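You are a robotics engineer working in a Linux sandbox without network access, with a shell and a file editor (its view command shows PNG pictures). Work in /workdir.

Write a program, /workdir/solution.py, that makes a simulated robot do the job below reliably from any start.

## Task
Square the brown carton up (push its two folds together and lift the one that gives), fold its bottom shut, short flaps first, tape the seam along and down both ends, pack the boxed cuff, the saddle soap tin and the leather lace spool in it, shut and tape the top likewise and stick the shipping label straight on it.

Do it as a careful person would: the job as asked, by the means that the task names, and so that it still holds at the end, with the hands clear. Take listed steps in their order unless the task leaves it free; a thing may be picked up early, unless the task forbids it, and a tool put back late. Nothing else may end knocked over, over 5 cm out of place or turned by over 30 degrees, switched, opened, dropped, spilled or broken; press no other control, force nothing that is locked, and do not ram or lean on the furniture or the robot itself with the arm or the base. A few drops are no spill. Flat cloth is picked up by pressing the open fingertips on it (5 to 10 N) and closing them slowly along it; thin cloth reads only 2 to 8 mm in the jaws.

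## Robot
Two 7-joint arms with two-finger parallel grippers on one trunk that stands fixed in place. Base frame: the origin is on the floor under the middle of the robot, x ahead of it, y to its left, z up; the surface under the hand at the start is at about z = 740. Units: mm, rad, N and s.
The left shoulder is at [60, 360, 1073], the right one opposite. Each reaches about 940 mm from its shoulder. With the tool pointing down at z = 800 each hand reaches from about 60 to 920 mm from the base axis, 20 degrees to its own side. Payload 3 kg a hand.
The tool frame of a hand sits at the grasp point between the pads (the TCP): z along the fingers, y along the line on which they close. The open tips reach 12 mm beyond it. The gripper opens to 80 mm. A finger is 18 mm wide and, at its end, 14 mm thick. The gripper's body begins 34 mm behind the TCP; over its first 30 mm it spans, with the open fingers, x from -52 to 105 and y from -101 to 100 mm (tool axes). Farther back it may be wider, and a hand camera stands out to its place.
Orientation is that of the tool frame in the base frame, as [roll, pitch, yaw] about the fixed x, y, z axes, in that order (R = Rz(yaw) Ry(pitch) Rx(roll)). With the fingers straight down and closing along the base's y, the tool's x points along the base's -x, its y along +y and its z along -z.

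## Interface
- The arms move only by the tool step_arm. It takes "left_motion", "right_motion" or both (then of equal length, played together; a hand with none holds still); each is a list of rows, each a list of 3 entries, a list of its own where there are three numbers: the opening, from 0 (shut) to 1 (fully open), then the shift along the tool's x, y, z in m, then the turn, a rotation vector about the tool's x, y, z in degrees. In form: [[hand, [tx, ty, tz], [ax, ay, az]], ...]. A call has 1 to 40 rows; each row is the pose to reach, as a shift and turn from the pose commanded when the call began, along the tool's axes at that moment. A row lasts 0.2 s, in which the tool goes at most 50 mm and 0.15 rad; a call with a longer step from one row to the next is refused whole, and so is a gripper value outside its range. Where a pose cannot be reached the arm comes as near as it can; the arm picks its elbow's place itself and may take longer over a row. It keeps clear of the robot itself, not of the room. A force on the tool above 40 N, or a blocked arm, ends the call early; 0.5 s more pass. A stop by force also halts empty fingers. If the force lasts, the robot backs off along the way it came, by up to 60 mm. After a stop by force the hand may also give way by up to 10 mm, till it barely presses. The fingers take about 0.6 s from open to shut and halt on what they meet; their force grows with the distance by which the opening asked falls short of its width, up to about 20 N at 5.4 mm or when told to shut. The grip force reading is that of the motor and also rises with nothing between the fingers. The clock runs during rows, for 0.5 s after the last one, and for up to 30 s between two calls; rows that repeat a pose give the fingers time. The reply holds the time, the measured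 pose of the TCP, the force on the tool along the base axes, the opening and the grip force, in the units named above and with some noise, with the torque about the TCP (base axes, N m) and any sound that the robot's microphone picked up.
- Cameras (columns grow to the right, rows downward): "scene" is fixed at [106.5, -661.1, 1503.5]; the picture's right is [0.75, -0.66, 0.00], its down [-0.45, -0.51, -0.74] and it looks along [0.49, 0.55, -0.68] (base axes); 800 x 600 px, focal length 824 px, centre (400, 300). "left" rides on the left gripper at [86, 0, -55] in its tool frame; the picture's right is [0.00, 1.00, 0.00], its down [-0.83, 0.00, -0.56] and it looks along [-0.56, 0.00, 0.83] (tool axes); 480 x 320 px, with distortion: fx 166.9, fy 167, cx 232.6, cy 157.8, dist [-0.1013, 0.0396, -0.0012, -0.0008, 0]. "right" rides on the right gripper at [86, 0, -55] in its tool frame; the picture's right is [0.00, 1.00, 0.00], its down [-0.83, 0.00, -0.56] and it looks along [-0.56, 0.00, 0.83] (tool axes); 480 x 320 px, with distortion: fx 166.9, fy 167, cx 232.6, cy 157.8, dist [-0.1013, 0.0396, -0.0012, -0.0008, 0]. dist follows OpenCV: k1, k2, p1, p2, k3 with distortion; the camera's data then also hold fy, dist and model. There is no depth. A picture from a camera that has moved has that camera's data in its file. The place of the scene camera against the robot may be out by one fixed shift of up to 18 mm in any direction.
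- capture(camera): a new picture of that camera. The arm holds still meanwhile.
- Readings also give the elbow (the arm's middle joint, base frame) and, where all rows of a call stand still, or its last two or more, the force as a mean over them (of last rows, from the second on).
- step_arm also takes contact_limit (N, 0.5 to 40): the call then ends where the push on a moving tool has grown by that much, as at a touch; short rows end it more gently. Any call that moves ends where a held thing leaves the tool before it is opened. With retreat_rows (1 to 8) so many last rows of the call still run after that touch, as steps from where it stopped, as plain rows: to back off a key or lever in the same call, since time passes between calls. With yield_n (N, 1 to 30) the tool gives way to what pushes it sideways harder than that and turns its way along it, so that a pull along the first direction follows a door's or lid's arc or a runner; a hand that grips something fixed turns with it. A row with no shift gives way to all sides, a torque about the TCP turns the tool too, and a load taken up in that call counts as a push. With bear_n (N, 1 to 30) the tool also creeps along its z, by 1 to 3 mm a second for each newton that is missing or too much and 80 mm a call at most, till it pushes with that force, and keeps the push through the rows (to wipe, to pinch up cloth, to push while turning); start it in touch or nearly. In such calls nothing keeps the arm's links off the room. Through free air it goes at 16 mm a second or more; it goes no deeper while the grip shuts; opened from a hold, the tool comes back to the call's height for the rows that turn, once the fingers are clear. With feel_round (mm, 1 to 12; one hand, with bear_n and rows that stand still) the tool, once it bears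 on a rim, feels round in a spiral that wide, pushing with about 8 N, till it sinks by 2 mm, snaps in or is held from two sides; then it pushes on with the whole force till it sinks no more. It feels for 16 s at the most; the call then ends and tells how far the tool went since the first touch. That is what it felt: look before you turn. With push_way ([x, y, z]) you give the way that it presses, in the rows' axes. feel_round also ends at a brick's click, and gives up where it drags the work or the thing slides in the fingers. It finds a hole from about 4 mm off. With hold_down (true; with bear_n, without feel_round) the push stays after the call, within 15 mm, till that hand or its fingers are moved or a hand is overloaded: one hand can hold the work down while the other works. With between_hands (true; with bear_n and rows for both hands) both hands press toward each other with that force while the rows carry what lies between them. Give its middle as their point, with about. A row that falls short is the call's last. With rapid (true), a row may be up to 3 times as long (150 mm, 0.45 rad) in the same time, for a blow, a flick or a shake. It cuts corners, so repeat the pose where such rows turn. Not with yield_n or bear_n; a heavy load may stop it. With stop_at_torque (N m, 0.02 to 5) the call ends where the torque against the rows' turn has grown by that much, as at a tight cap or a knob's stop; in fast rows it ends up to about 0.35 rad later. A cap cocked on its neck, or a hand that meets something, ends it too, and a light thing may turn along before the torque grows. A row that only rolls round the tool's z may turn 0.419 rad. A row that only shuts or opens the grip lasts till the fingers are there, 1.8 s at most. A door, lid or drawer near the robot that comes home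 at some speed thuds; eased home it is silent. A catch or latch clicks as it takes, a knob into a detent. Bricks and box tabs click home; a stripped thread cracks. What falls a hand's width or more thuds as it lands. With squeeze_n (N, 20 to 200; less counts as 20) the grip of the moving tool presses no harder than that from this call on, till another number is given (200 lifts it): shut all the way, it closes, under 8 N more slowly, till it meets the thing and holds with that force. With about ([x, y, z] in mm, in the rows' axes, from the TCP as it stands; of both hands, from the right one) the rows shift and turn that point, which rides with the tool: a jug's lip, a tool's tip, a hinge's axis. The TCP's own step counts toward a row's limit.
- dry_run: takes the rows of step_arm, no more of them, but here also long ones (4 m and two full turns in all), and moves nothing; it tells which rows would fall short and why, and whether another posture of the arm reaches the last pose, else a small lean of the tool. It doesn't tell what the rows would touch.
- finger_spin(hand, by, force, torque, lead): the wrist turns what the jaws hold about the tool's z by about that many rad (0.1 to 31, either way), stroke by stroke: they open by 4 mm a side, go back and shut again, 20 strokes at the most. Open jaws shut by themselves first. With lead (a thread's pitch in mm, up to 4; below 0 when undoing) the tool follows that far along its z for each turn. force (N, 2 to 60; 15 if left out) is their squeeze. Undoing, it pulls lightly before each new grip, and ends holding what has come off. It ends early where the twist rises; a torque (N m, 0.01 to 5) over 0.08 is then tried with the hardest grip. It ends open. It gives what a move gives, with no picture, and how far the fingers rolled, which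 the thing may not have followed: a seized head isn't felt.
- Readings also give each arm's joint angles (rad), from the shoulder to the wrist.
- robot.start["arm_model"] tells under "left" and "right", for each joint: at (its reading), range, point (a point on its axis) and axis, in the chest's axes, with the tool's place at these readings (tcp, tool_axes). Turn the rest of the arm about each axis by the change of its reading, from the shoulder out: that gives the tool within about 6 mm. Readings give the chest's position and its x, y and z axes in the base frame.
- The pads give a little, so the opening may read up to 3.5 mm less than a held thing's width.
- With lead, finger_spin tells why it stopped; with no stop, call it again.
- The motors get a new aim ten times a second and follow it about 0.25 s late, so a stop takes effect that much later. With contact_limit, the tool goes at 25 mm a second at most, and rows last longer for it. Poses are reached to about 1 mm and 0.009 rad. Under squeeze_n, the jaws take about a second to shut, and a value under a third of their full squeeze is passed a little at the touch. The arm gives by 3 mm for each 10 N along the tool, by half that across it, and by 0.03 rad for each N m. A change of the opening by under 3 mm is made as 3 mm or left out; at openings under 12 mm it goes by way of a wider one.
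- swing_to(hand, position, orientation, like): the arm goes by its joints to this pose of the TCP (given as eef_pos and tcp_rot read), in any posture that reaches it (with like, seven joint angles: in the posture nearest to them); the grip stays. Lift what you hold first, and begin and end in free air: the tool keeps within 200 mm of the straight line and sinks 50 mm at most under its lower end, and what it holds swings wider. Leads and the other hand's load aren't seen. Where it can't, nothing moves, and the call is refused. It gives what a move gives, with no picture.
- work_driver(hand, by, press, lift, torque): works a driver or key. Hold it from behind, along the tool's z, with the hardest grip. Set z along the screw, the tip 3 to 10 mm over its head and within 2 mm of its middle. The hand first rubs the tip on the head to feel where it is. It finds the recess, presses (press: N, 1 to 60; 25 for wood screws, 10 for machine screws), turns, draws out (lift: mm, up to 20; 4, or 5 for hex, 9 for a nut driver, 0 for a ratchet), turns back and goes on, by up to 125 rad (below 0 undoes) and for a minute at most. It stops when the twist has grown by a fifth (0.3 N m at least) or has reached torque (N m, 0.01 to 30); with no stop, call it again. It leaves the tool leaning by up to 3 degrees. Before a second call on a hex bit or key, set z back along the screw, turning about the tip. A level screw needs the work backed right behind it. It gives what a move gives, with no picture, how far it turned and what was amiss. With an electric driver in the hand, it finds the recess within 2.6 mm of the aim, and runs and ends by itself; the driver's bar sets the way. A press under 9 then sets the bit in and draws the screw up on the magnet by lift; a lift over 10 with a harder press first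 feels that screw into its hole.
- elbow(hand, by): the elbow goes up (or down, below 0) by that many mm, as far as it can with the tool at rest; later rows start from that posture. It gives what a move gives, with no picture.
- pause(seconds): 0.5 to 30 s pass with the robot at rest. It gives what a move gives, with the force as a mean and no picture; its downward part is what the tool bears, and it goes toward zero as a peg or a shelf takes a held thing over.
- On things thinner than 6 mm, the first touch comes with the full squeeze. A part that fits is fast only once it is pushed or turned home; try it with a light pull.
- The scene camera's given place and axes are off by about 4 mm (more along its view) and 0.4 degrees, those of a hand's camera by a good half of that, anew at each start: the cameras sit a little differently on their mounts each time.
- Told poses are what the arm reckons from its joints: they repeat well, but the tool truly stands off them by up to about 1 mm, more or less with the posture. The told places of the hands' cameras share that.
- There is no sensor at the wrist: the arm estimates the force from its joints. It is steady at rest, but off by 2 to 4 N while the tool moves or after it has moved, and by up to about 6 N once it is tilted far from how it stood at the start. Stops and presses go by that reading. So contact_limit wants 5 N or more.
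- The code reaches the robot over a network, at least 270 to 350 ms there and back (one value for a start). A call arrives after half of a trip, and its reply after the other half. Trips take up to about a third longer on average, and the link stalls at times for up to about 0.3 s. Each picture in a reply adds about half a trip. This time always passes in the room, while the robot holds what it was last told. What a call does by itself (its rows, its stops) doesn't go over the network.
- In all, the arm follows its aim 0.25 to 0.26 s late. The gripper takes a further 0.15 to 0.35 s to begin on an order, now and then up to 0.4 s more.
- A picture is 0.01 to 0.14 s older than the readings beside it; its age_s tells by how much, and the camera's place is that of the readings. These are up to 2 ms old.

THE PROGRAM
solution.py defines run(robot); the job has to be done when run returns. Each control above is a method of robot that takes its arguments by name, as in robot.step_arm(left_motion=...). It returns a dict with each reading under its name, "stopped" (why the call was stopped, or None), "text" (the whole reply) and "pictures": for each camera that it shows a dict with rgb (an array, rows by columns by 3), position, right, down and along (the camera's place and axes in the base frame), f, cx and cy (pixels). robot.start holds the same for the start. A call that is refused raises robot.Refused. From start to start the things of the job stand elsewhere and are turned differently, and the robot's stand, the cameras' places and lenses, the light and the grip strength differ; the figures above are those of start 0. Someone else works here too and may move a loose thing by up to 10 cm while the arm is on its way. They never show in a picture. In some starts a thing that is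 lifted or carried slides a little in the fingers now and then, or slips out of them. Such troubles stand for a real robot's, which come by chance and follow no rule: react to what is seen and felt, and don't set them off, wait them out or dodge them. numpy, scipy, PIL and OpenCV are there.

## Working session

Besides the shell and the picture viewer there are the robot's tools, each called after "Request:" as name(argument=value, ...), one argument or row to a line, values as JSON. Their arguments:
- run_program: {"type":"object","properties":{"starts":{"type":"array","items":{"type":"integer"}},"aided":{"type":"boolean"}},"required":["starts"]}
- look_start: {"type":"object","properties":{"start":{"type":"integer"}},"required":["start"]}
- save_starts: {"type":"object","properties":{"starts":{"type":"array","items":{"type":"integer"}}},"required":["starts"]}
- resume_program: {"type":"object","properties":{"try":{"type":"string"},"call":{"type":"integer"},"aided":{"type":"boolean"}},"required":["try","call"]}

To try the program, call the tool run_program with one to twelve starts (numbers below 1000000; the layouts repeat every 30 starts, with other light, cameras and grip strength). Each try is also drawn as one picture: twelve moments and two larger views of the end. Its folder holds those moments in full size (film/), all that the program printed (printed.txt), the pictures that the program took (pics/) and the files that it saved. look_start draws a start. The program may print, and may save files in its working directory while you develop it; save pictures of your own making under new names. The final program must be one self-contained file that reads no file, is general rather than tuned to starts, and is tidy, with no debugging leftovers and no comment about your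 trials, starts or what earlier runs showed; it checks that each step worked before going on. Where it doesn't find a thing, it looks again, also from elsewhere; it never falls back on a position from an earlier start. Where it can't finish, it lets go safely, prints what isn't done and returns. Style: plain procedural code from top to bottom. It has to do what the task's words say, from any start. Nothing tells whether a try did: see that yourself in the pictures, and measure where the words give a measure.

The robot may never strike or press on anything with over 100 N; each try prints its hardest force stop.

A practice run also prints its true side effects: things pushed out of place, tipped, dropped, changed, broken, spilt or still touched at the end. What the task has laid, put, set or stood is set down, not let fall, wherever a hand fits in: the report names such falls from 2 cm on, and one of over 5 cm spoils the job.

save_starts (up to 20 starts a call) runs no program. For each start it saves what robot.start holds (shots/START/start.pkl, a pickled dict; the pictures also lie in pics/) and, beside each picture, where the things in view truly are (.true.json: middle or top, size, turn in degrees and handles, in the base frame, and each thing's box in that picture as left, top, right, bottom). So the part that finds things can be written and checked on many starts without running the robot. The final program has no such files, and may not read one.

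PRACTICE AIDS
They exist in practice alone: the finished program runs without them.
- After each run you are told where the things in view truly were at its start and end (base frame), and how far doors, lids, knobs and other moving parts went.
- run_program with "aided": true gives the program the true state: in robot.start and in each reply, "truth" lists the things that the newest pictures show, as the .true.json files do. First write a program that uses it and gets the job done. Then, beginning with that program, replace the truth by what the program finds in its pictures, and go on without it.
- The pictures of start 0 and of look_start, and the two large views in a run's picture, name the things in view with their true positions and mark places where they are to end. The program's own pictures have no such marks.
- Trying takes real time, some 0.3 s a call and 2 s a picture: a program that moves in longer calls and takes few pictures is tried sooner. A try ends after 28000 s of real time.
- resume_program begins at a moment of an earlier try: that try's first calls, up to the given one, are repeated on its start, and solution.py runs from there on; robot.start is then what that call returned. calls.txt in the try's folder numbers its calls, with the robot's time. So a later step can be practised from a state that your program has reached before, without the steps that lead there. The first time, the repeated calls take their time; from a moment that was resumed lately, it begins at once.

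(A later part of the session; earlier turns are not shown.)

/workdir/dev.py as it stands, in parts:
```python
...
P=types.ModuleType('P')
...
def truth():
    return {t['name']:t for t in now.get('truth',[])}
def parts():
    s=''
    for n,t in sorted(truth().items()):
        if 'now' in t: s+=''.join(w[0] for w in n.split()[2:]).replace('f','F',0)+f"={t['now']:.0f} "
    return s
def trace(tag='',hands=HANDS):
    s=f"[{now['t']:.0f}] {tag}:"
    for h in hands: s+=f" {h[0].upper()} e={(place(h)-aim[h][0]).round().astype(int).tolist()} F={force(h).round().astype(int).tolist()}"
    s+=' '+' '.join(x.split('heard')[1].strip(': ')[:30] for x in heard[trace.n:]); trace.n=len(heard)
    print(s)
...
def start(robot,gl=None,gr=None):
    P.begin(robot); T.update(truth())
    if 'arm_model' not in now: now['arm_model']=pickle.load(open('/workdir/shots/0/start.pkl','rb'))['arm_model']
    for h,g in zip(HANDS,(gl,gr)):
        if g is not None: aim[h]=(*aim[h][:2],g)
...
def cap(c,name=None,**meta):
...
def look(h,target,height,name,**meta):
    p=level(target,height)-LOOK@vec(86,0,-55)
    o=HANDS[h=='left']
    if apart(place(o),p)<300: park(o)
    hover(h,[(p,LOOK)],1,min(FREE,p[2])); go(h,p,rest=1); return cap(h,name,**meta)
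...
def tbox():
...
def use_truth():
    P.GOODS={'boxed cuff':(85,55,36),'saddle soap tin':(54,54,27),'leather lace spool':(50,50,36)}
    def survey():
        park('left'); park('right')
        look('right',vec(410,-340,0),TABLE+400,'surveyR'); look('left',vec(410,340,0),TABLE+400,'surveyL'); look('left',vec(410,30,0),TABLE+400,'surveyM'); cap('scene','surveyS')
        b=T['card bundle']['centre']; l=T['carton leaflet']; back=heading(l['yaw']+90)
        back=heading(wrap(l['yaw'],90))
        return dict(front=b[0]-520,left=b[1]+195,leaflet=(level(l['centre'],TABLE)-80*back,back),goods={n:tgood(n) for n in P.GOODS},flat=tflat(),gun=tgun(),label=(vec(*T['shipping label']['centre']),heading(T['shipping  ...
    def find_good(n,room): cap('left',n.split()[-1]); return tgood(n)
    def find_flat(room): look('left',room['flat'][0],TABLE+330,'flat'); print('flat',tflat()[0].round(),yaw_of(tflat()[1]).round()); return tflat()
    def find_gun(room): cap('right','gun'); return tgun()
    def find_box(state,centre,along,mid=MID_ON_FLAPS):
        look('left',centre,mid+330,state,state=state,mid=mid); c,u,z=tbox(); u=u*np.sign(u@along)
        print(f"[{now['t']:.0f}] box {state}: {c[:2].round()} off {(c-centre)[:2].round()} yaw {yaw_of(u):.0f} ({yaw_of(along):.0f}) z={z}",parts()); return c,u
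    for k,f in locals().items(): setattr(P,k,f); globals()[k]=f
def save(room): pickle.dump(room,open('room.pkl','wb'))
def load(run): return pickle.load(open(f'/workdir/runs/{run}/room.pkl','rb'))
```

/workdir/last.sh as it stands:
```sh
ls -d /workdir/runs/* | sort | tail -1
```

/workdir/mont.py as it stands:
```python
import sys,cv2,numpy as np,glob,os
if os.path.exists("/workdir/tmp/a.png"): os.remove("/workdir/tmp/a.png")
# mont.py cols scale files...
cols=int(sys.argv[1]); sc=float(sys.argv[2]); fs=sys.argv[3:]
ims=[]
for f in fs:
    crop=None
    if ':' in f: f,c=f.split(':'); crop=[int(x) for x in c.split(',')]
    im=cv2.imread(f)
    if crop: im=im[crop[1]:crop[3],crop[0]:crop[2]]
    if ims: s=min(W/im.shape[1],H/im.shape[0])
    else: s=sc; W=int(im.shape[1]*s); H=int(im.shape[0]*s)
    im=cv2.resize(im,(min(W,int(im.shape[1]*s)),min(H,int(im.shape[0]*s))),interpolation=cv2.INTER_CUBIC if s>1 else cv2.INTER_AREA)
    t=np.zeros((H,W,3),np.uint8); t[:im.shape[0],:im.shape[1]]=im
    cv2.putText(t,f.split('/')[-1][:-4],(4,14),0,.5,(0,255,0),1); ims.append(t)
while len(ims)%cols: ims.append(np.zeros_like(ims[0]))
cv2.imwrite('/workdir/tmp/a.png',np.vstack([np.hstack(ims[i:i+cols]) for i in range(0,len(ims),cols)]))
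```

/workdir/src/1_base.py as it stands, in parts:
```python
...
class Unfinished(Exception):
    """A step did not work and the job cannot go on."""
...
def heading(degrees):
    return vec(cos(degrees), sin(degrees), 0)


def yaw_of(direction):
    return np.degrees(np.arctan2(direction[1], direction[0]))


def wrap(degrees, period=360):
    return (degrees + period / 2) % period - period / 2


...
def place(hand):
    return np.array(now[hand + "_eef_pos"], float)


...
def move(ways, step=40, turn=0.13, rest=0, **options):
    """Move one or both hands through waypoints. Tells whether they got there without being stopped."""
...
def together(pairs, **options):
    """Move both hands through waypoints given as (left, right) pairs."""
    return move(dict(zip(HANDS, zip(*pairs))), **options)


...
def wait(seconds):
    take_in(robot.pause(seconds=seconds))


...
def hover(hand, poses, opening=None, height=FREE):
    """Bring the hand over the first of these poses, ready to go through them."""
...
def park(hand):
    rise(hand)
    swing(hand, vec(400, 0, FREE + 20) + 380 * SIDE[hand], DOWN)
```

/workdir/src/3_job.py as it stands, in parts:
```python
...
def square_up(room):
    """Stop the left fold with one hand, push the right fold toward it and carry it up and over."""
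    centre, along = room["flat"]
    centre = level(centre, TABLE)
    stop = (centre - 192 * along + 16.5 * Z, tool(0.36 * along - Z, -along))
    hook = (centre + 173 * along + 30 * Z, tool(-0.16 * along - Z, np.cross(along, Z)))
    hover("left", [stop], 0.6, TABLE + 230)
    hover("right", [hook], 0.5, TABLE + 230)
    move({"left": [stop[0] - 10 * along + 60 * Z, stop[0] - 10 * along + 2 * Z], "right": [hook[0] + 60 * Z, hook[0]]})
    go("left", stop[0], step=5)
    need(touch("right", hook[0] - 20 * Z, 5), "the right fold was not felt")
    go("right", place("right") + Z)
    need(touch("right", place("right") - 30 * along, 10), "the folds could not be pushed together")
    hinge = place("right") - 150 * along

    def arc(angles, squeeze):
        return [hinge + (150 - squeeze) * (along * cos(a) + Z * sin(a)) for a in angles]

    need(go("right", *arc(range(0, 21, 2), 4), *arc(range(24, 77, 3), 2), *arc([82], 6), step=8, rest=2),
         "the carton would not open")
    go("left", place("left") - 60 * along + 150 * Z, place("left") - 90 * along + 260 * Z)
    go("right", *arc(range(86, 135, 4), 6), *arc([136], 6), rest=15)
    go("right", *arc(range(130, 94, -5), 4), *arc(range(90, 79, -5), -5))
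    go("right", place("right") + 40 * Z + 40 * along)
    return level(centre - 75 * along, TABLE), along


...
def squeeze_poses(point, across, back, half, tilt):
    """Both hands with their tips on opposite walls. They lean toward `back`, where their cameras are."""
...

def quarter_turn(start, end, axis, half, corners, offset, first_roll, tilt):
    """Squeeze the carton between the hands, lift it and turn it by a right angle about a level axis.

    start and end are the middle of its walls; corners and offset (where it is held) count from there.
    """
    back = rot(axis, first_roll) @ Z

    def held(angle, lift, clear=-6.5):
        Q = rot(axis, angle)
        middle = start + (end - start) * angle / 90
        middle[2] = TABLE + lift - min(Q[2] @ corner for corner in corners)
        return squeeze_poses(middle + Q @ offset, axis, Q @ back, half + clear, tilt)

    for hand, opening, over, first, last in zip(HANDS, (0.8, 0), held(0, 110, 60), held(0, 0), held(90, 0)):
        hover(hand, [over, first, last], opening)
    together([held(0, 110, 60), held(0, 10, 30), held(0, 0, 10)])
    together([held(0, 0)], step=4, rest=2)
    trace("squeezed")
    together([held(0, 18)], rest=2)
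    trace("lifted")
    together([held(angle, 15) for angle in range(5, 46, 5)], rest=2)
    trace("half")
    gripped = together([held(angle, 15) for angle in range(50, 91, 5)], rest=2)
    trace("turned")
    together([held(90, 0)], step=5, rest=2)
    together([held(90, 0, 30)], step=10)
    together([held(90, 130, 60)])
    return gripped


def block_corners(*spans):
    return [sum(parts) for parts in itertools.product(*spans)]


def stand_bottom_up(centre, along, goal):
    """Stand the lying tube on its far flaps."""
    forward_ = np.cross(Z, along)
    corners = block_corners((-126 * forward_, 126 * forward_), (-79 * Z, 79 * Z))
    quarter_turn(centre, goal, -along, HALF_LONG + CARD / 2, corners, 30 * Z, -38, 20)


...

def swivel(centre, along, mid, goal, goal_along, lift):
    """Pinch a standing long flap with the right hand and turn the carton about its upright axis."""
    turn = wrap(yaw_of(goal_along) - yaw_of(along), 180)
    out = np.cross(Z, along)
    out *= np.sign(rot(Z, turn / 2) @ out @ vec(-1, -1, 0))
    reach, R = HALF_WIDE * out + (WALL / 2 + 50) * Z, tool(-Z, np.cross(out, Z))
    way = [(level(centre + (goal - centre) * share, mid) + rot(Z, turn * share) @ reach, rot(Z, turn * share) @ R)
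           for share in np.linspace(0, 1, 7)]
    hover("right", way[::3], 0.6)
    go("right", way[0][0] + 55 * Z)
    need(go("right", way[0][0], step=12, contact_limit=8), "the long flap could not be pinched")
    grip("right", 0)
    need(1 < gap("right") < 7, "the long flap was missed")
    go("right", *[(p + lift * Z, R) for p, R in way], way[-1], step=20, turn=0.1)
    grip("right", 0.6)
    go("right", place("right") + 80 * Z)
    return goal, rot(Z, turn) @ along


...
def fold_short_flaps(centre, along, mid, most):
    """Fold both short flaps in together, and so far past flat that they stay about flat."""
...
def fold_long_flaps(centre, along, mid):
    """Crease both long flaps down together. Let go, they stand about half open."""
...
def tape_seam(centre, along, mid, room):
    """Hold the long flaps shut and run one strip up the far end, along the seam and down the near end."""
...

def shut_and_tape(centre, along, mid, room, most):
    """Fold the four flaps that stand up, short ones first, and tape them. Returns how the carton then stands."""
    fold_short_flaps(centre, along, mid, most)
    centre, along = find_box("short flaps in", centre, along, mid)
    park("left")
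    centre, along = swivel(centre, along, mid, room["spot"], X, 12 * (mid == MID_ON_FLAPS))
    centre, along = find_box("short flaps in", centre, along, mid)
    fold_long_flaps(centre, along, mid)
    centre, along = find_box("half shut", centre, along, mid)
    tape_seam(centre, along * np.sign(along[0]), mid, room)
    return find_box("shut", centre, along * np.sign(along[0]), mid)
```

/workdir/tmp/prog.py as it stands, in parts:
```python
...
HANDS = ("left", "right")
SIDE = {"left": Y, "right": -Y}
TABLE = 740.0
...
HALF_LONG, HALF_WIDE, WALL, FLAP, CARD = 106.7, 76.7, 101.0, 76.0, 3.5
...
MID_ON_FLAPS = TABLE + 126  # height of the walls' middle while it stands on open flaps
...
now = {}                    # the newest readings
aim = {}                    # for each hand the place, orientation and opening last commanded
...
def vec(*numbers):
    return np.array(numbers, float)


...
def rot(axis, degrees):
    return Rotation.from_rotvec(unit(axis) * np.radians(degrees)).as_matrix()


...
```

Request:
resume_program(
  try="035_start12",
  call=96,
  aided=true,
)

```text
start 12: the program ran to its end; ended at 234 s after 17 calls; force stops 0; side effects: none; picture: runs/036_start12/film.png
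truly, at the start (base frame, mm): brown carton middle [381.0, 202.0, 742.0], turned -97.0 degrees; boxed cuff middle [598.0, 256.0, 758.0], turned -72.0 degrees; brown carton inside top [337.0, 207.0, 818.0], turned -97.0 degrees; saddle soap tin middle [469.0, 357.0, 753.0], turned -92.0 degrees; leather lace spool middle [321.0, 435.0, 758.0], turned 46.0 degrees; shipping label middle [455.0, -283.0, 815.0], turned -88.0 degrees; brown carton back top flap middle [452.0, 43.0, 751.0], turned to 0.0 degrees (shut 90.0, open 0.0); brown carton front top flap middle [469.0, 192.0, 742.0], turned to 0.0 degrees (shut 90.0, open 0.0); brown carton back wall middle [364.0, 53.0, 751.0], turned to 178.0 degrees (shut 90.0, open 0.0); brown carton left top flap middle [469.0, 222.0, 748.0], turned to 0.0 degrees (shut 90.0, open 0.0); carton leaflet middle [760.0, 79.0, 873.0], turned -89.0 degrees; brown carton left wall middle [384.0, 232.0, 748.0], turned to 2.0 degrees (shut 90.0, open 0.0); brown carton back bottom flap middle [276.0, 63.0, 751.0], turned to 0.0 degrees (shut 90.0, open 0.0); brown carton front bottom flap middle [293.0, 212.0, 742.0], turned to 0.0 degrees (shut 90.0, open 0.0); brown carton left bottom flap middle [300.0, 241.0, 748.0], turned to 0.0 degrees (shut 90.0, open 0.0); card bundle middle [740.0, 525.0, 761.0], turned -90.0 degrees
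truly, at the end (base frame, mm): brown carton middle [366.0, 320.0, 742.0], turned -68.0 degrees; boxed cuff middle [544.0, 656.0, 758.0], turned 0.0 degrees; saddle soap tin middle [426.0, 658.0, 753.0], turned -62.0 degrees; leather lace spool middle [306.0, 658.0, 758.0], turned 46.0 degrees; shipping label middle [455.0, -283.0, 815.0], turned -88.0 degrees; brown carton back top flap middle [485.0, 263.0, 858.0], turned to 1.6 degrees (shut 90.0, open 0.0); brown carton back wall middle [403.0, 230.0, 859.0], turned to 130.9 degrees (shut 90.0, open 0.0); brown carton left top flap middle [422.0, 405.0, 801.0], turned to 0.9 degrees (shut 90.0, open 0.0); brown carton left wall middle [344.0, 373.0, 802.0], turned to 49.1 degrees (shut 90.0, open 0.0); brown carton back bottom flap middle [321.0, 196.0, 859.0], turned to 0.0 degrees (shut 90.0, open 0.0); brown carton right top flap middle [504.0, 208.0, 799.0], turned to -1.0 degrees (shut 90.0, open 0.0); brown carton front top flap middle [448.0, 354.0, 742.0], turned to 0.7 degrees (shut 90.0, open 0.0); brown carton right wall middle [425.0, 176.0, 799.0], turned to 49.1 degrees (shut 90.0, open 0.0); brown carton left bottom flap middle [265.0, 341.0, 802.0], turned to 0.0 degrees (shut 90.0, open 0.0); brown carton right bottom flap middle [346.0, 144.0, 799.0], turned to 0.0 degrees (shut 90.0, open 0.0); brown carton front bottom flap middle [283.0, 286.0, 742.0], turned to 0.5 degrees (shut 90.0, open 0.0)
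truly, parts that move: brown carton back top flap turns from 90 (shut) to 0 (open) degrees: 0 at the start, 0 to 2.1 on the way, 1.6 at the end; brown carton front top flap turns from 90 (shut) to 0 (open) degrees: 0 at the start, 0 to 1.1 on the way, 0.7 at the end; brown carton back wall turns from 90 (shut) to 0 (open) degrees: 178 at the start, 45 to 178 on the way, 130.9 at the end; brown carton left top flap turns from 90 (shut) to 0 (open) degrees: 0 at the start, 0 to 0.9 on the way, 0.9 at the end; brown carton left wall turns from 90 (shut) to 0 (open) degrees: 2 at the start, 2 to 135 on the way, 49.1 at the end; brown carton back bottom flap turns from 90 (shut) to 0 (open) degrees: 0 at the start, 0 to 0 on the way, 0 at the end; brown carton front bottom flap turns from 90 (shut) to 0 (open) degrees: 0 at the start, 0 to 0.5 on the way, 0.5 at the end; brown carton left bottom flap turns from 90 (shut) to 0 (open) degrees: 0 at the start, 0 to 0 on the way, 0 at the end
[217] squeezed: L e=[1, 7, 0] F=[-1, 15, -2] R e=[2, -7, 0] F=[-3, -14, 1] 
64.1 0.0 {'left wall': [395.0, 355.0, 819.0], 'right wall': [399.0, 142.0, 819.0], 'back wall': [397.0, 247.0, 895.0]}
[219] lifted: L e=[1, 6, 0] F=[0, 16, -2] R e=[2, -8, -2] F=[-2, -14, -3] 
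64.1 0.0 {'left wall': [395.0, 354.0, 837.0], 'right wall': [399.0, 141.0, 835.0], 'back wall': [397.0, 247.0, 913.0]}
[223] half: L e=[0, 0, 0] F=[1, 1, -1] R e=[1, -1, 0] F=[-4, 1, -2] 
64.0 0.0 {'right wall': [411.0, 126.0, 815.0], 'left wall': [379.0, 337.0, 816.0], 'back wall': [398.0, 210.0, 889.0]}
[227] turned: L e=[0, -1, 0] F=[0, 2, 1] R e=[0, -1, 0] F=[-3, 1, 0] 
63.8 0.0 {'right wall': [413.0, 129.0, 788.0], 'back wall': [401.0, 174.0, 837.0], 'left wall': [359.0, 335.0, 791.0]}
```

```bash
cd /workdir; d=$(./last.sh); python3 mont.py 2 1.4 $(for f in $d/v0*.png; do echo $f:150,150,650,480; done)
```

```text
(no output)
```

View /workdir/tmp/a.png

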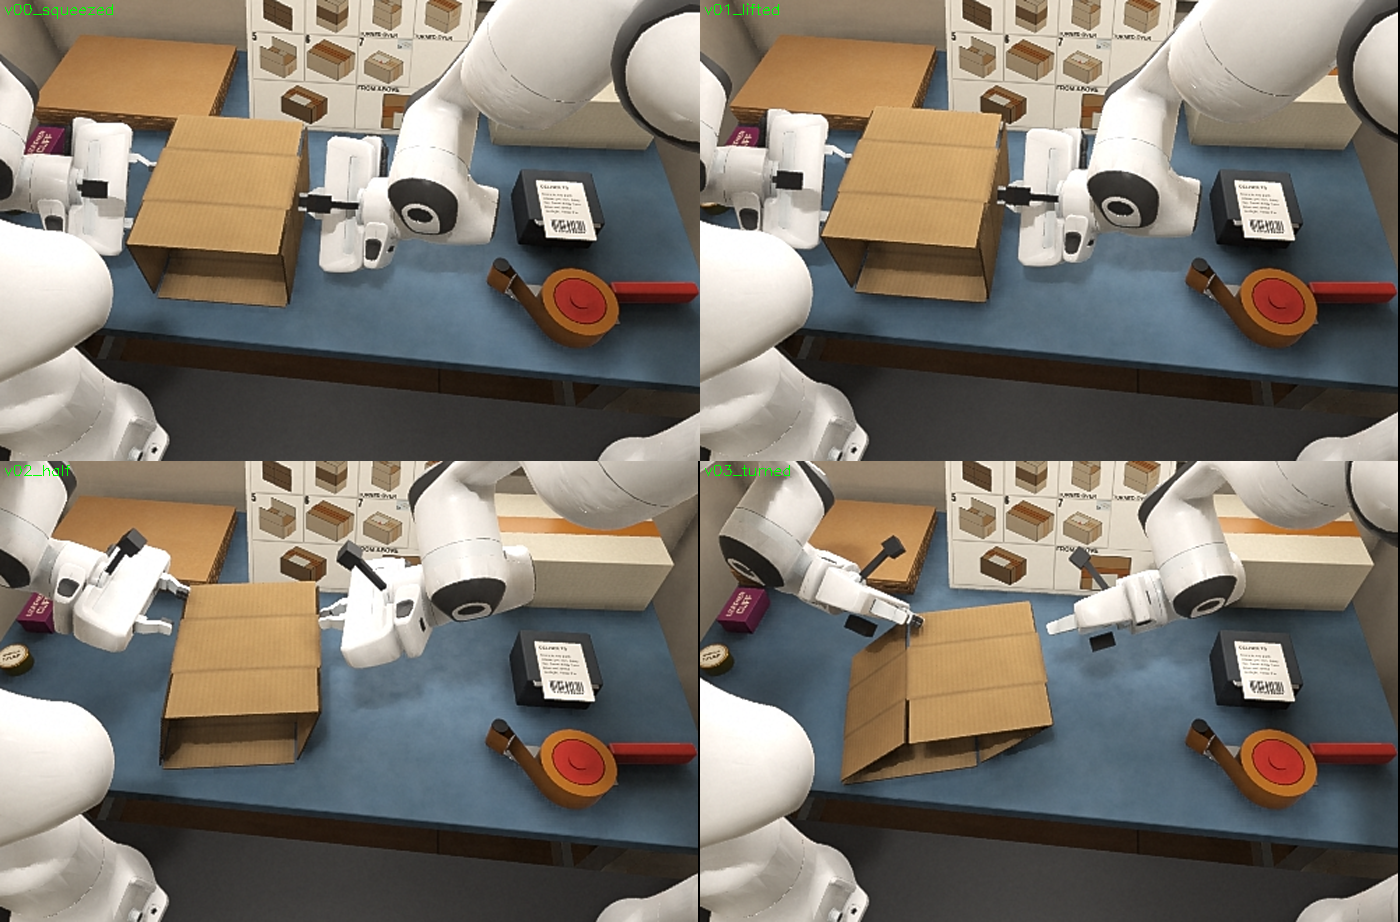

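```bash
cd /workdir; sed -i 's/    together(\[held(angle, 15) for angle in range(5, 46, 5)\], rest=2)/    for angle in range(5, 46, 5): together([held(angle, 15)], rest=1); trace(str(angle))/' src/3_job.py
cat > solution.py <<'E'
import sys; sys.path.insert(0,'/workdir')
import dev; from dev import *
def tr(tag):
    cap('scene',tag); trace(tag); print('    ',{k[13:]:v['centre'] for k,v in truth().items() if 'wall' in k or 'back bottom' in k},parts()[-20:])
    if tag=='half': raise SystemExit
def run(robot):
    start(robot,1,.5); use_truth(); room=load('035_start12'); save(room); P.trace=tr
    stand_bottom_up(vec(396,248,740),heading(-89),room['spot'])
E
```

```text
(no output)
```

Request:
resume_program(
  try="035_start12",
  call=96,
  aided=true,
)

```text
start 12: the program ran to its end; ended at 239 s after 29 calls; force stops 0; side effects: none; picture: runs/037_start12/film.png
truly, at the start (base frame, mm): brown carton middle [381.0, 202.0, 742.0], turned -97.0 degrees; boxed cuff middle [598.0, 256.0, 758.0], turned -72.0 degrees; brown carton inside top [337.0, 207.0, 818.0], turned -97.0 degrees; saddle soap tin middle [469.0, 357.0, 753.0], turned -92.0 degrees; leather lace spool middle [321.0, 435.0, 758.0], turned 46.0 degrees; shipping label middle [455.0, -283.0, 815.0], turned -88.0 degrees; brown carton back top flap middle [452.0, 43.0, 751.0], turned to 0.0 degrees (shut 90.0, open 0.0); brown carton front top flap middle [469.0, 192.0, 742.0], turned to 0.0 degrees (shut 90.0, open 0.0); brown carton back wall middle [364.0, 53.0, 751.0], turned to 178.0 degrees (shut 90.0, open 0.0); brown carton left top flap middle [469.0, 222.0, 748.0], turned to 0.0 degrees (shut 90.0, open 0.0); carton leaflet middle [760.0, 79.0, 873.0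], turned -89.0 degrees; brown carton left wall middle [384.0, 232.0, 748.0], turned to 2.0 degrees (shut 90.0, open 0.0); brown carton back bottom flap middle [276.0, 63.0, 751.0], turned to 0.0 degrees (shut 90.0, open 0.0); brown carton front bottom flap middle [293.0, 212.0, 742.0], turned to 0.0 degrees (shut 90.0, open 0.0); brown carton left bottom flap middle [300.0, 241.0, 748.0], turned to 0.0 degrees (shut 90.0, open 0.0); card bundle middle [740.0, 525.0, 761.0], turned -90.0 degrees
truly, at the end (base frame, mm): brown carton middle [403.0, 204.0, 742.0], turned -88.0 degrees; boxed cuff middle [544.0, 656.0, 758.0], turned 0.0 degrees; saddle soap tin middle [426.0, 658.0, 753.0], turned -62.0 degrees; leather lace spool middle [306.0, 658.0, 758.0], turned 46.0 degrees; shipping label middle [455.0, -283.0, 815.0], turned -88.0 degrees; brown carton right wall middle [408.0, 93.0, 819.0], turned to 87.1 degrees (shut 90.0, open 0.0); brown carton left wall middle [400.0, 307.0, 819.0], turned to 87.1 degrees (shut 90.0, open 0.0); brown carton back wall middle [404.0, 196.0, 895.0], turned to 92.9 degrees (shut 90.0, open 0.0); brown carton left top flap middle [485.0, 310.0, 819.0], turned to 0.0 degrees (shut 90.0, open 0.0); brown carton right top flap middle [492.0, 96.0, 818.0], turned to 0.2 degrees (shut 90.0, open 0.0); brown carton back top flap middle [492.0, 199.0, 895.0], turned to 0.1 degrees (shut 90.0, open 0.0); brown carton right bottom flap middle [323.0, 90.0, 818.0], turned to 0.0 degrees (shut 90.0, open 0.0); brown carton left bottom flap middle [315.0, 304.0, 819.0], turned to 0.0 degrees (shut 90.0, open 0.0); brown carton back bottom flap middle [315.0, 193.0, 895.0], turned to 0.0 degrees (shut 90.0, open 0.0); brown carton front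 top flap middle [492.0, 207.0, 742.0], turned to 1.0 degrees (shut 90.0, open 0.0); brown carton front bottom flap middle [315.0, 200.0, 742.0], turned to 0.8 degrees (shut 90.0, open 0.0)
truly, parts that move: brown carton back top flap turns from 90 (shut) to 0 (open) degrees: 0 at the start, 0 to 0.1 on the way, 0.1 at the end; brown carton front top flap turns from 90 (shut) to 0 (open) degrees: 0 at the start, 0 to 1 on the way, 1 at the end; brown carton back wall turns from 90 (shut) to 0 (open) degrees: 178 at the start, 67.8 to 178 on the way, 92.9 at the end; brown carton left top flap turns from 90 (shut) to 0 (open) degrees: 0 at the start, 0 to 0 on the way, 0 at the end; brown carton left wall turns from 90 (shut) to 0 (open) degrees: 2 at the start, 2 to 112.2 on the way, 87.1 at the end; brown carton back bottom flap turns from 90 (shut) to 0 (open) degrees: 0 at the start, 0 to 0 on the way, 0 at the end; brown carton front bottom flap turns from 90 (shut) to 0 (open) degrees: 0 at the start, 0 to 0.8 on the way, 0.8 at the end; brown carton left bottom flap turns from 90 (shut) to 0 (open) degrees: 0 at the start, 0 to 0 on the way, 0 at the end
13.0]} 1 rbf=0 rtf=0 rw=91 
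[222] 5: L e=[1, 6, 1] F=[-1, 16, -2] R e=[1, -8, -1] F=[-3, -15, -3] 
     {'left wall': [396.0, 349.0, 845.0], 'right wall': [400.0, 135.0, 842.0], 'back wall': [405.0, 242.0, 920.0], 'back bottom flap': [316.0, 240.0, 928.0]} 1 rbf=0 rtf=0 rw=91 
[223] 10: L e=[1, 1, 0] F=[-1, 6, -2] R e=[-1, -2, 1] F=[-4, -7, -1] 
     {'left wall': [402.0, 333.0, 855.0], 'right wall': [381.0, 124.0, 818.0], 'back wall': [394.0, 244.0, 912.0], 'back bottom flap': [306.0, 252.0, 914.0]}  rbf=0 rtf=0 rw=112 
[225] 15: L e=[1, 0, 0] F=[1, 3, -1] R e=[0, -2, 0] F=[-4, -3, -4] 
     {'left wall': [395.0, 330.0, 866.0], 'right wall': [387.0, 122.0, 820.0], 'back wall': [390.0, 237.0, 919.0], 'back bottom flap': [301.0, 241.0, 917.0]}  rbf=0 rtf=0 rw=112 
[227] 20: L e=[0, 0, 0] F=[0, 4, -2] R e=[0, -2, 1] F=[-5, -3, -3] 
     {'left wall': [397.0, 326.0, 875.0], 'right wall': [388.0, 118.0, 828.0], 'back wall': [395.0, 233.0, 927.0], 'back bottom flap': [306.0, 236.0, 929.0]}  rbf=0 rtf=0 rw=112 
[229] 25: L e=[0, 0, 0] F=[1, 4, -1] R e=[-1, -2, 1] F=[-4, -3, -2] 
     {'left wall': [398.0, 321.0, 879.0], 'right wall': [392.0, 112.0, 835.0], 'back wall': [397.0, 229.0, 933.0], 'back bottom flap': [308.0, 231.0, 934.0]}  rbf=0 rtf=0 rw=112 
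[231] 30: L e=[0, 0, -1] F=[0, 4, -1] R e=[-1, -1, 1] F=[-5, -2, -2] 
     {'left wall': [402.0, 316.0, 867.0], 'right wall': [405.0, 106.0, 825.0], 'back wall': [399.0, 220.0, 922.0], 'back bottom flap': [310.0, 219.0, 917.0]}  rbf=0 rtf=0 rw=108 
[233] 35: L e=[1, -1, 0] F=[0, 2, 0] R e=[0, -1, 1] F=[-4, 0, -1] 
     {'right wall': [408.0, 93.0, 819.0], 'back wall': [404.0, 196.0, 895.0], 'left wall': [400.0, 307.0, 819.0], 'back bottom flap': [315.0, 193.0, 895.0]} 7 rbf=0 rtf=0 rw=87 
[235] 40: L e=[0, -1, 1] F=[1, 3, 0] R e=[0, -1, 1] F=[-3, 0, -1] 
     {'right wall': [408.0, 93.0, 819.0], 'back wall': [404.0, 196.0, 895.0], 'left wall': [400.0, 307.0, 819.0], 'back bottom flap': [315.0, 193.0, 895.0]} 7 rbf=0 rtf=0 rw=87 
[237] 45: L e=[0, -1, 1] F=[1, 2, 1] R e=[0, -1, 1] F=[-3, 0, -1] 
     {'right wall': [408.0, 93.0, 819.0], 'left wall': [400.0, 307.0, 819.0], 'back wall': [404.0, 196.0, 895.0], 'back bottom flap': [315.0, 193.0, 895.0]} 7 rbf=0 rtf=0 rw=87 
[237] half: L e=[0, -1, 1] F=[1, 2, 1] R e=[0, -1, 1] F=[-3, 0, -1] 
     {'right wall': [408.0, 93.0, 819.0], 'left wall': [400.0, 307.0, 819.0], 'back wall': [404.0, 196.0, 895.0], 'back bottom flap': [315.0, 193.0, 895.0]} 7 rbf=0 rtf=0 rw=87
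```

```bash
cd /workdir; d=$(./last.sh); cat $d/printed.txt | cut -c1-220
```

```text
[217] squeezed: L e=[1, 6, 0] F=[0, 16, -1] R e=[1, -8, 1] F=[-3, -16, 4] 
     {'left wall': [395.0, 354.0, 819.0], 'right wall': [399.0, 141.0, 819.0], 'back wall': [397.0, 247.0, 896.0], 'back bottom flap': [308.0, 245.0, 896.0]} 0 rbf=0 rtf=0 rw=90 
[220] lifted: L e=[1, 5, 1] F=[-1, 15, -3] R e=[1, -8, -1] F=[-2, -14, -3] 
     {'left wall': [395.0, 353.0, 837.0], 'right wall': [399.0, 140.0, 834.0], 'back wall': [397.0, 246.0, 913.0], 'back bottom flap': [308.0, 245.0, 913.0]} 1 rbf=0 rtf=0 rw=91 
[222] 5: L e=[1, 6, 1] F=[-1, 16, -2] R e=[1, -8, -1] F=[-3, -15, -3] 
     {'left wall': [396.0, 349.0, 845.0], 'right wall': [400.0, 135.0, 842.0], 'back wall': [405.0, 242.0, 920.0], 'back bottom flap': [316.0, 240.0, 928.0]} 1 rbf=0 rtf=0 rw=91 
[223] 10: L e=[1, 1, 0] F=[-1, 6, -2] R e=[-1, -2, 1] F=[-4, -7, -1] 
     {'left wall': [402.0, 333.0, 855.0], 'right wall': [381.0, 124.0, 818.0], 'back wall': [394.0, 244.0, 912.0], 'back bottom flap': [306.0, 252.0, 914.0]}  rbf=0 rtf=0 rw=112 
[225] 15: L e=[1, 0, 0] F=[1, 3, -1] R e=[0, -2, 0] F=[-4, -3, -4] 
     {'left wall': [395.0, 330.0, 866.0], 'right wall': [387.0, 122.0, 820.0], 'back wall': [390.0, 237.0, 919.0], 'back bottom flap': [301.0, 241.0, 917.0]}  rbf=0 rtf=0 rw=112 
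[227] 20: L e=[0, 0, 0] F=[0, 4, -2] R e=[0, -2, 1] F=[-5, -3, -3] 
     {'left wall': [397.0, 326.0, 875.0], 'right wall': [388.0, 118.0, 828.0], 'back wall': [395.0, 233.0, 927.0], 'back bottom flap': [306.0, 236.0, 929.0]}  rbf=0 rtf=0 rw=112 
[229] 25: L e=[0, 0, 0] F=[1, 4, -1] R e=[-1, -2, 1] F=[-4, -3, -2] 
     {'left wall': [398.0, 321.0, 879.0], 'right wall': [392.0, 112.0, 835.0], 'back wall': [397.0, 229.0, 933.0], 'back bottom flap': [308.0, 231.0, 934.0]}  rbf=0 rtf=0 rw=112 
[231] 30: L e=[0, 0, -1] F=[0, 4, -1] R e=[-1, -1, 1] F=[-5, -2, -2] 
     {'left wall': [402.0, 316.0, 867.0], 'right wall': [405.0, 106.0, 825.0], 'back wall': [399.0, 220.0, 922.0], 'back bottom flap': [310.0, 219.0, 917.0]}  rbf=0 rtf=0 rw=108 
[233] 35: L e=[1, -1, 0] F=[0, 2, 0] R e=[0, -1, 1] F=[-4, 0, -1] 
     {'right wall': [408.0, 93.0, 819.0], 'back wall': [404.0, 196.0, 895.0], 'left wall': [400.0, 307.0, 819.0], 'back bottom flap': [315.0, 193.0, 895.0]} 7 rbf=0 rtf=0 rw=87 
[235] 40: L e=[0, -1, 1] F=[1, 3, 0] R e=[0, -1, 1] F=[-3, 0, -1] 
     {'right wall': [408.0, 93.0, 819.0], 'back wall': [404.0, 196.0, 895.0], 'left wall': [400.0, 307.0, 819.0], 'back bottom flap': [315.0, 193.0, 895.0]} 7 rbf=0 rtf=0 rw=87 
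[237] 45: L e=[0, -1, 1] F=[1, 2, 1] R e=[0, -1, 1] F=[-3, 0, -1] 
     {'right wall': [408.0, 93.0, 819.0], 'left wall': [400.0, 307.0, 819.0], 'back wall': [404.0, 196.0, 895.0], 'back bottom flap': [315.0, 193.0, 895.0]} 7 rbf=0 rtf=0 rw=87 
[237] half: L e=[0, -1, 1] F=[1, 2, 1] R e=[0, -1, 1] F=[-3, 0, -1] 
     {'right wall': [408.0, 93.0, 819.0], 'left wall': [400.0, 307.0, 819.0], 'back wall': [404.0, 196.0, 895.0], 'back bottom flap': [315.0, 193.0, 895.0]} 7 rbf=0 rtf=0 rw=87 
```

```bash
cd /workdir; sed -i 's/def held(angle, lift, clear=-6.5)/def held(angle, lift, clear=-3.2)/; s/zip(HANDS, (0.8, 0), held/zip(HANDS, (0.8, 0.8), held/' src/3_job.py
cat > solution.py <<'E'
import sys; sys.path.insert(0,'/workdir')
import dev; from dev import *
def tr(tag):
    cap('scene'); trace(tag); print('    ',[v['centre'] for k,v in sorted(truth().items()) if 't wall' in k],parts()[-7:])
def run(robot):
    start(robot,1,.5); use_truth(); room=load('035_start12'); save(room); P.trace=tr
    stand_bottom_up(vec(396,248,740),heading(-89),room['spot'])
E
```

```text
(no output)
```

Request:
resume_program(
  try="035_start12",
  call=96,
  aided=true,
)

```text
start 12: the program ran to its end; ended at 247 s after 34 calls; force stops 0; side effects: none; picture: runs/038_start12/film.png
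truly, at the start (base frame, mm): brown carton middle [381.0, 202.0, 742.0], turned -97.0 degrees; boxed cuff middle [598.0, 256.0, 758.0], turned -72.0 degrees; brown carton inside top [337.0, 207.0, 818.0], turned -97.0 degrees; saddle soap tin middle [469.0, 357.0, 753.0], turned -92.0 degrees; leather lace spool middle [321.0, 435.0, 758.0], turned 46.0 degrees; shipping label middle [455.0, -283.0, 815.0], turned -88.0 degrees; brown carton back top flap middle [452.0, 43.0, 751.0], turned to 0.0 degrees (shut 90.0, open 0.0); brown carton front top flap middle [469.0, 192.0, 742.0], turned to 0.0 degrees (shut 90.0, open 0.0); brown carton back wall middle [364.0, 53.0, 751.0], turned to 178.0 degrees (shut 90.0, open 0.0); brown carton left top flap middle [469.0, 222.0, 748.0], turned to 0.0 degrees (shut 90.0, open 0.0); carton leaflet middle [760.0, 79.0, 873.0], turned -89.0 degrees; brown carton left wall middle [384.0, 232.0, 748.0], turned to 2.0 degrees (shut 90.0, open 0.0); brown carton back bottom flap middle [276.0, 63.0, 751.0], turned to 0.0 degrees (shut 90.0, open 0.0); brown carton front bottom flap middle [293.0, 212.0, 742.0], turned to 0.0 degrees (shut 90.0, open 0.0); brown carton left bottom flap middle [300.0, 241.0, 748.0], turned to 0.0 degrees (shut 90.0, open 0.0); card bundle middle [740.0, 525.0, 761.0], turned -90.0 degrees
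truly, at the end (base frame, mm): brown carton middle [382.0, 213.0, 742.0], turned -91.0 degrees; boxed cuff middle [544.0, 656.0, 758.0], turned 0.0 degrees; saddle soap tin middle [426.0, 658.0, 753.0], turned -62.0 degrees; leather lace spool middle [306.0, 658.0, 758.0], turned 46.0 degrees; shipping label middle [455.0, -283.0, 815.0], turned -88.0 degrees; brown carton left top flap middle [468.0, 286.0, 812.0], turned to 1.3 degrees (shut 90.0, open 0.0); brown carton back top flap middle [470.0, 149.0, 882.0], turned to 0.0 degrees (shut 90.0, open 0.0); brown carton right top flap middle [465.0, 74.0, 811.0], turned to 1.3 degrees (shut 90.0, open 0.0); brown carton left wall middle [383.0, 288.0, 813.0], turned to 65.1 degrees (shut 90.0, open 0.0); brown carton back wall middle [381.0, 150.0, 882.0], turned to 114.9 degrees (shut 90.0, open 0.0); brown carton right wall middle [380.0, 74.0, 811.0], turned to 65.1 degrees (shut 90.0, open 0.0); brown carton left bottom flap middle [298.0, 289.0, 813.0], turned to 0.0 degrees (shut 90.0, open 0.0); brown carton back bottom flap middle [292.0, 151.0, 882.0], turned to 0.0 degrees (shut 90.0, open 0.0); brown carton right bottom flap middle [295.0, 76.0, 811.0], turned to 0.0 degrees (shut 90.0, open 0.0); brown carton front top flap middle [471.0, 212.0, 742.0], turned to 0.0 degrees (shut 90.0, open 0.0); brown carton front bottom flap middle [293.0, 214.0, 742.0], turned to 0.4 degrees (shut 90.0, open 0.0)
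truly, parts that move: brown carton back top flap turns from 90 (shut) to 0 (open) degrees: 0 at the start, 0 to 0 on the way, 0 at the end; brown carton front top flap turns from 90 (shut) to 0 (open) degrees: 0 at the start, 0 to 0 on the way, 0 at the end; brown carton back wall turns from 90 (shut) to 0 (open) degrees: 178 at the start, 77.7 to 178 on the way, 114.9 at the end; brown carton left top flap turns from 90 (shut) to 0 (open) degrees: 0 at the start, 0 to 6.2 on the way, 1.3 at the end; brown carton left wall turns from 90 (shut) to 0 (open) degrees: 2 at the start, 2 to 102.3 on the way, 65.1 at the end; brown carton back bottom flap turns from 90 (shut) to 0 (open) degrees: 0 at the start, 0 to 0 on the way, 0 at the end; brown carton front bottom flap turns from 90 (shut) to 0 (open) degrees: 0 at the start, 0 to 0.4 on the way, 0.4 at the end; brown carton left bottom flap turns from 90 (shut) to 0 (open) degrees: 0 at the start, 0 to 0 on the way, 0 at the end
[217] squeezed: L e=[0, 4, 0] F=[0, 10, -2] R e=[1, -4, 1] F=[-4, -9, 2] 
     [[394.0, 355.0, 819.0], [399.0, 141.0, 819.0]]  rw=89 
[219] lifted: L e=[0, 3, 0] F=[0, 10, -2] R e=[0, -4, -1] F=[-2, -8, -3] 
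     [[394.0, 354.0, 837.0], [398.0, 141.0, 835.0]]  rw=90 
[221] 5: L e=[0, 3, -1] F=[0, 11, 0] R e=[0, -4, -1] F=[-3, -8, -2] 
     [[396.0, 350.0, 844.0], [400.0, 136.0, 842.0]]  rw=90 
[223] 10: L e=[1, 3, 1] F=[0, 6, -1] R e=[-1, -3, 0] F=[-4, -6, -2] 
     [[394.0, 341.0, 839.0], [388.0, 129.0, 819.0]] rw=100 
[225] 15: L e=[0, 1, 0] F=[2, 5, 1] R e=[0, -2, 0] F=[-4, -4, -2] 
     [[394.0, 335.0, 847.0], [388.0, 124.0, 819.0]] rw=102 
[227] 20: L e=[1, 2, 0] F=[0, 5, -1] R e=[0, -2, 0] F=[-4, -3, -2] 
     [[391.0, 331.0, 843.0], [388.0, 119.0, 819.0]] rw=102 
[229] 25: L e=[0, 1, 0] F=[0, 4, -2] R e=[0, -2, -1] F=[-4, -2, -2] 
     [[384.0, 323.0, 834.0], [383.0, 110.0, 819.0]] rw=100 
[231] 30: L e=[0, 0, 0] F=[2, 2, -2] R e=[-1, 0, 0] F=[-5, 0, -1] 
     [[388.0, 321.0, 819.0], [383.0, 107.0, 819.0]]  rw=92 
[232] 35: L e=[0, 0, 0] F=[1, 2, -1] R e=[0, 0, 0] F=[-3, 0, -1] 
     [[388.0, 315.0, 819.0], [383.0, 101.0, 819.0]]  rw=87 
[234] 40: L e=[0, -1, 0] F=[1, 1, 0] R e=[-1, 0, 0] F=[-4, 1, -1] 
     [[388.0, 315.0, 819.0], [383.0, 101.0, 819.0]]  rw=87 
[236] 45: L e=[0, 0, -1] F=[1, 1, -2] R e=[-1, -1, 0] F=[-5, 1, -1] 
     [[388.0, 315.0, 819.0], [383.0, 101.0, 819.0]]  rw=87 
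[236] half: L e=[0, 0, -1] F=[1, 1, -2] R e=[-1, -1, 0] F=[-5, 1, -1] 
     [[388.0, 315.0, 819.0], [383.0, 101.0, 819.0]]  rw=87 
[241] turned: L e=[0, 0, 0] F=[0, 2, 0] R e=[-1, -1, 0] F=[-3, 0, 1] 
     [[385.0, 293.0, 815.0], [381.0, 80.0, 814.0]]  rw=70
```

```bash
cd /workdir
python3 - <<'E'
s=open('src/3_job.py').read()
a=s.index('def quarter_turn'); b=s.index('def swivel')
s=s[:a]+'''def quarter_turn(start, end, axis, half, corners, offset, first_roll, tilt):
    """Squeeze the carton between the hands, lift it and turn it by a right angle about a level axis.

    start and end are the middle of its walls; corners and offset (where it is held) count from there.
    If the hold is lost on the way, the hands stop and leave it.
    """
    back = rot(axis, first_roll) @ Z
    askew = wrap(90 - yaw_of(axis), 180)

    def held(angle, lift, clear=-3.5):
        Q = rot(Z, askew * angle / 90) @ rot(axis, angle)
        middle = start + (end - start) * angle / 90
        middle[2] = TABLE + lift - min(Q[2] @ corner for corner in corners)
        return squeeze_poses(middle + Q @ offset, Q @ axis, Q @ back, half + clear, tilt)

    def squeeze():
        return np.linalg.norm(place("left") - place("right")) - np.linalg.norm(aim["left"][0] - aim["right"][0])

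    for hand, over, first, last in zip(HANDS, held(0, 110, 60), held(0, 0), held(90, 0)):
        hover(hand, [over, first, last], 0.8)
    together([held(0, 110, 60), held(0, 10, 30), held(0, 0, 10)])
    together([held(0, 0)], step=4, rest=2)
    firm = max(squeeze() - 3.3, 3)
    for angle in range(0, 91, 10):
        if not together([held(angle, 14)], step=12, turn=0.09, rest=1) or squeeze() < firm:
            trace(f"lost at {angle}")
            together([held(angle, 14, 35)], step=10)
            break
    else:
        together([held(90, -2)], step=4, rest=2)
        together([held(90, 0, 35)], step=10)
    move({hand: [place(hand) + 130 * Z + 25 * SIDE[hand]] for hand in HANDS})


def block_corners(*spans):
    return [sum(parts) for parts in itertools.product(*spans)]


def stand_bottom_up(centre, along, spot):
    """Stand the lying tube on its far flaps."""
    for _ in range(5):
        state, centre, along = find_box(("lying", "standing"), centre, along)
        if state == "standing":
            return centre, along
        ahead = np.cross(Z, along)
        corners = block_corners((-126 * ahead, 126 * ahead), (-79 * Z, 79 * Z))
        quarter_turn(centre, spot, -along, HALF_LONG + CARD / 2, corners, 25 * Z, -38, 20)
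        centre = (centre + spot) / 2
    raise Unfinished("the carton could not be stood on end")


def turn_upright(centre, along, spot):
    """Turn the carton from its open flaps over its far end onto its taped bottom."""
    for _ in range(7):
        state, centre, along = find_box(("bottom up", "on its end", "upright"), centre, along)
        if state == "upright":
            return centre, along
        axis, half = np.cross(Z, along), HALF_WIDE + CARD / 2
        if state == "bottom up":
            corners = block_corners((-109 * along, 109 * along), (-126 * Z, 53 * Z))
            quarter_turn(centre, spot + 30 * X, axis, half, corners, 0 * Z, -50, 25)
        else:
            corners = block_corners((-126 * along, 53 * along), (-109 * Z, 109 * Z))
            quarter_turn(centre, spot, axis, half, corners, 35 * Z - 12 * along, -62, 30)
    raise Unfinished("the carton could not be turned upright")


'''+s[b:]
s=s.replace('*arc([136], 6), rest=15)','*arc([136], 6))\n    wait(12)')
a=s.index('def shut_and_tape')
s=s[:a]+'''def shut_and_tape(centre, along, mid, room, most):
    """Fold the four flaps that stand up, short ones first, and tape them. Returns how the carton then stands."""
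    fold_short_flaps(centre, along, mid, most)
    _, centre, along = find_box(("short flaps in",), centre, along, mid)
    park("left")
    centre, along = swivel(centre, along, mid, room["spot"], X, 12 * (mid == MID_ON_FLAPS))
    _, centre, along = find_box(("short flaps in",), centre, along, mid)
    fold_long_flaps(centre, along, mid)
    _, centre, along = find_box(("half shut",), centre, along, mid)
    along = along * np.sign(along[0])
    tape_seam(centre, along, mid, room)
    return find_box(("shut",), centre, along, mid)[1:]
'''
open('src/3_job.py','w').write(s)
s=open('dev.py').read()
a=s.index('    def find_box'); b=s.index('    for k,f in locals')
s=s[:a]+'''    def find_box(states,centre,along,mid=MID_ON_FLAPS):
        look('left',centre,mid+330,states[0],mid=mid,guess=[centre,along]); c,u,z=tbox(); u=u*np.sign(u@along)
        state=states[0]
        if len(states)>1: state=min(states,key=lambda s:abs(z-{'lying':819,'standing':866,'bottom up':866,'on its end':848,'upright':793}[s]))
        print(f"[{now['t']:.0f}] box {state}: {c[:2].round()} off {(c-centre)[:2].round()} yaw {yaw_of(u):.0f} ({yaw_of(along):.0f}) z={z}",parts()); return state,c,u
'''+s[b:]
open('dev.py','w').write(s)
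E
cat > solution.py <<'E'
import sys; sys.path.insert(0,'/workdir')
import dev; from dev import *
def run(robot):
    start(robot,1,.5); use_truth(); room=load('035_start12'); save(room)
    c,u=stand_bottom_up(vec(396,248,740),heading(-89),room['spot'])
    shut_and_tape(c,u,MID_ON_FLAPS,room,168)
E
```

```text
(no output)
```

Request:
resume_program(
  try="035_start12",
  call=96,
  aided=true,
)

```text
start 12: the program crashed; ended at 205 s after 4 calls; force stops 0; side effects: none; picture: runs/039_start12/film.png
truly, at the start (base frame, mm): brown carton middle [381.0, 202.0, 742.0], turned -97.0 degrees; boxed cuff middle [598.0, 256.0, 758.0], turned -72.0 degrees; brown carton inside top [337.0, 207.0, 818.0], turned -97.0 degrees; saddle soap tin middle [469.0, 357.0, 753.0], turned -92.0 degrees; leather lace spool middle [321.0, 435.0, 758.0], turned 46.0 degrees; shipping label middle [455.0, -283.0, 815.0], turned -88.0 degrees; brown carton back top flap middle [452.0, 43.0, 751.0], turned to 0.0 degrees (shut 90.0, open 0.0); brown carton front top flap middle [469.0, 192.0, 742.0], turned to 0.0 degrees (shut 90.0, open 0.0); brown carton back wall middle [364.0, 53.0, 751.0], turned to 178.0 degrees (shut 90.0, open 0.0); brown carton left top flap middle [469.0, 222.0, 748.0], turned to 0.0 degrees (shut 90.0, open 0.0); carton leaflet middle [760.0, 79.0, 873.0], turned -89.0 degrees; brown carton left wall middle [384.0, 232.0, 748.0], turned to 2.0 degrees (shut 90.0, open 0.0); brown carton back bottom flap middle [276.0, 63.0, 751.0], turned to 0.0 degrees (shut 90.0, open 0.0); brown carton front bottom flap middle [293.0, 212.0, 742.0], turned to 0.0 degrees (shut 90.0, open 0.0); brown carton left bottom flap middle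 [300.0, 241.0, 748.0], turned to 0.0 degrees (shut 90.0, open 0.0); card bundle middle [740.0, 525.0, 761.0], turned -90.0 degrees
truly, at the end (base frame, mm): brown carton middle [396.0, 252.0, 742.0], turned -89.0 degrees; boxed cuff middle [544.0, 656.0, 758.0], turned 0.0 degrees; saddle soap tin middle [426.0, 658.0, 753.0], turned -62.0 degrees; leather lace spool middle [306.0, 658.0, 758.0], turned 46.0 degrees; shipping label middle [455.0, -283.0, 815.0], turned -88.0 degrees; brown carton back top flap middle [485.0, 246.0, 895.0], turned to 0.0 degrees (shut 90.0, open 0.0); brown carton back wall middle [396.0, 244.0, 895.0], turned to 92.9 degrees (shut 90.0, open 0.0); brown carton back bottom flap middle [307.0, 243.0, 895.0], turned to 0.0 degrees (shut 90.0, open 0.0); brown carton right top flap middle [483.0, 143.0, 818.0], turned to 0.0 degrees (shut 90.0, open 0.0); brown carton left top flap middle [479.0, 356.0, 819.0], turned to 0.0 degrees (shut 90.0, open 0.0); brown carton right wall middle [398.0, 141.0, 819.0], turned to 87.1 degrees (shut 90.0, open 0.0); brown carton left wall middle [395.0, 355.0, 819.0], turned to 87.1 degrees (shut 90.0, open 0.0); label feeder middle [481.0, -283.0, 777.0], turned -88.0 degrees; brown carton right bottom flap middle [313.0, 140.0, 818.0], turned to 0.0 degrees (shut 90.0, open 0.0); brown carton left bottom flap middle [310.0, 354.0, 819.0], turned to 0.0 degrees (shut 90.0, open 0.0); red tape gun middle [315.0, -325.0, 769.0], turned 96.0 degrees
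truly, parts that move: brown carton back top flap turns from 90 (shut) to 0 (open) degrees: 0 at the start, 0 to 0 on the way, 0 at the end; brown carton front top flap turns from 90 (shut) to 0 (open) degrees: 0 at the start, 0 to 0 on the way, 0 at the end; brown carton back wall turns from 90 (shut) to 0 (open) degrees: 178 at the start, 92.9 to 178 on the way, 92.9 at the end; brown carton left top flap turns from 90 (shut) to 0 (open) degrees: 0 at the start, 0 to 0 on the way, 0 at the end; brown carton left wall turns from 90 (shut) to 0 (open) degrees: 2 at the start, 2 to 87.1 on the way, 87.1 at the end; brown carton back bottom flap turns from 90 (shut) to 0 (open) degrees: 0 at the start, 0 to 0 on the way, 0 at the end; brown carton front bottom flap turns from 90 (shut) to 0 (open) degrees: 0 at the start, 0 to 0 on the way, 0 at the end; brown carton left bottom flap turns from 90 (shut) to 0 (open) degrees: 0 at the start, 0 to 0 on the way, 0 at the end
Traceback (most recent call last):
  File "solution.py", line 5, in run
    c,u=stand_bottom_up(vec(396,248,740),heading(-89),room['spot'])
        ~~~~~~~~~~~~~~~^^^^^^^^^^^^^^^^^^^^^^^^^^^^^^^^^^^^^^^^^^^^
  File "prog.py", line 505, in stand_bottom_up
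    state, centre, along = find_box(("lying", "standing"), centre, along)
                           ~~~~~~~~^^^^^^^^^^^^^^^^^^^^^^^^^^^^^^^^^^^^^^
  File "/workdir/dev.py", line 81, in find_box
    look('left',centre,mid+330,states[0],mid=mid,guess=[centre,along]); c,u,z=tbox(); u=u*np.sign(u@along)
                                                                              ~~~~^^
  File "/workdir/dev.py", line 68, in tbox
    return level(c,TABLE),heading(T['brown carton inside']['yaw']),c[2]
                                  ~^^^^^^^^^^^^^^^^^^^^^^^
KeyError: 'brown carton inside'
```

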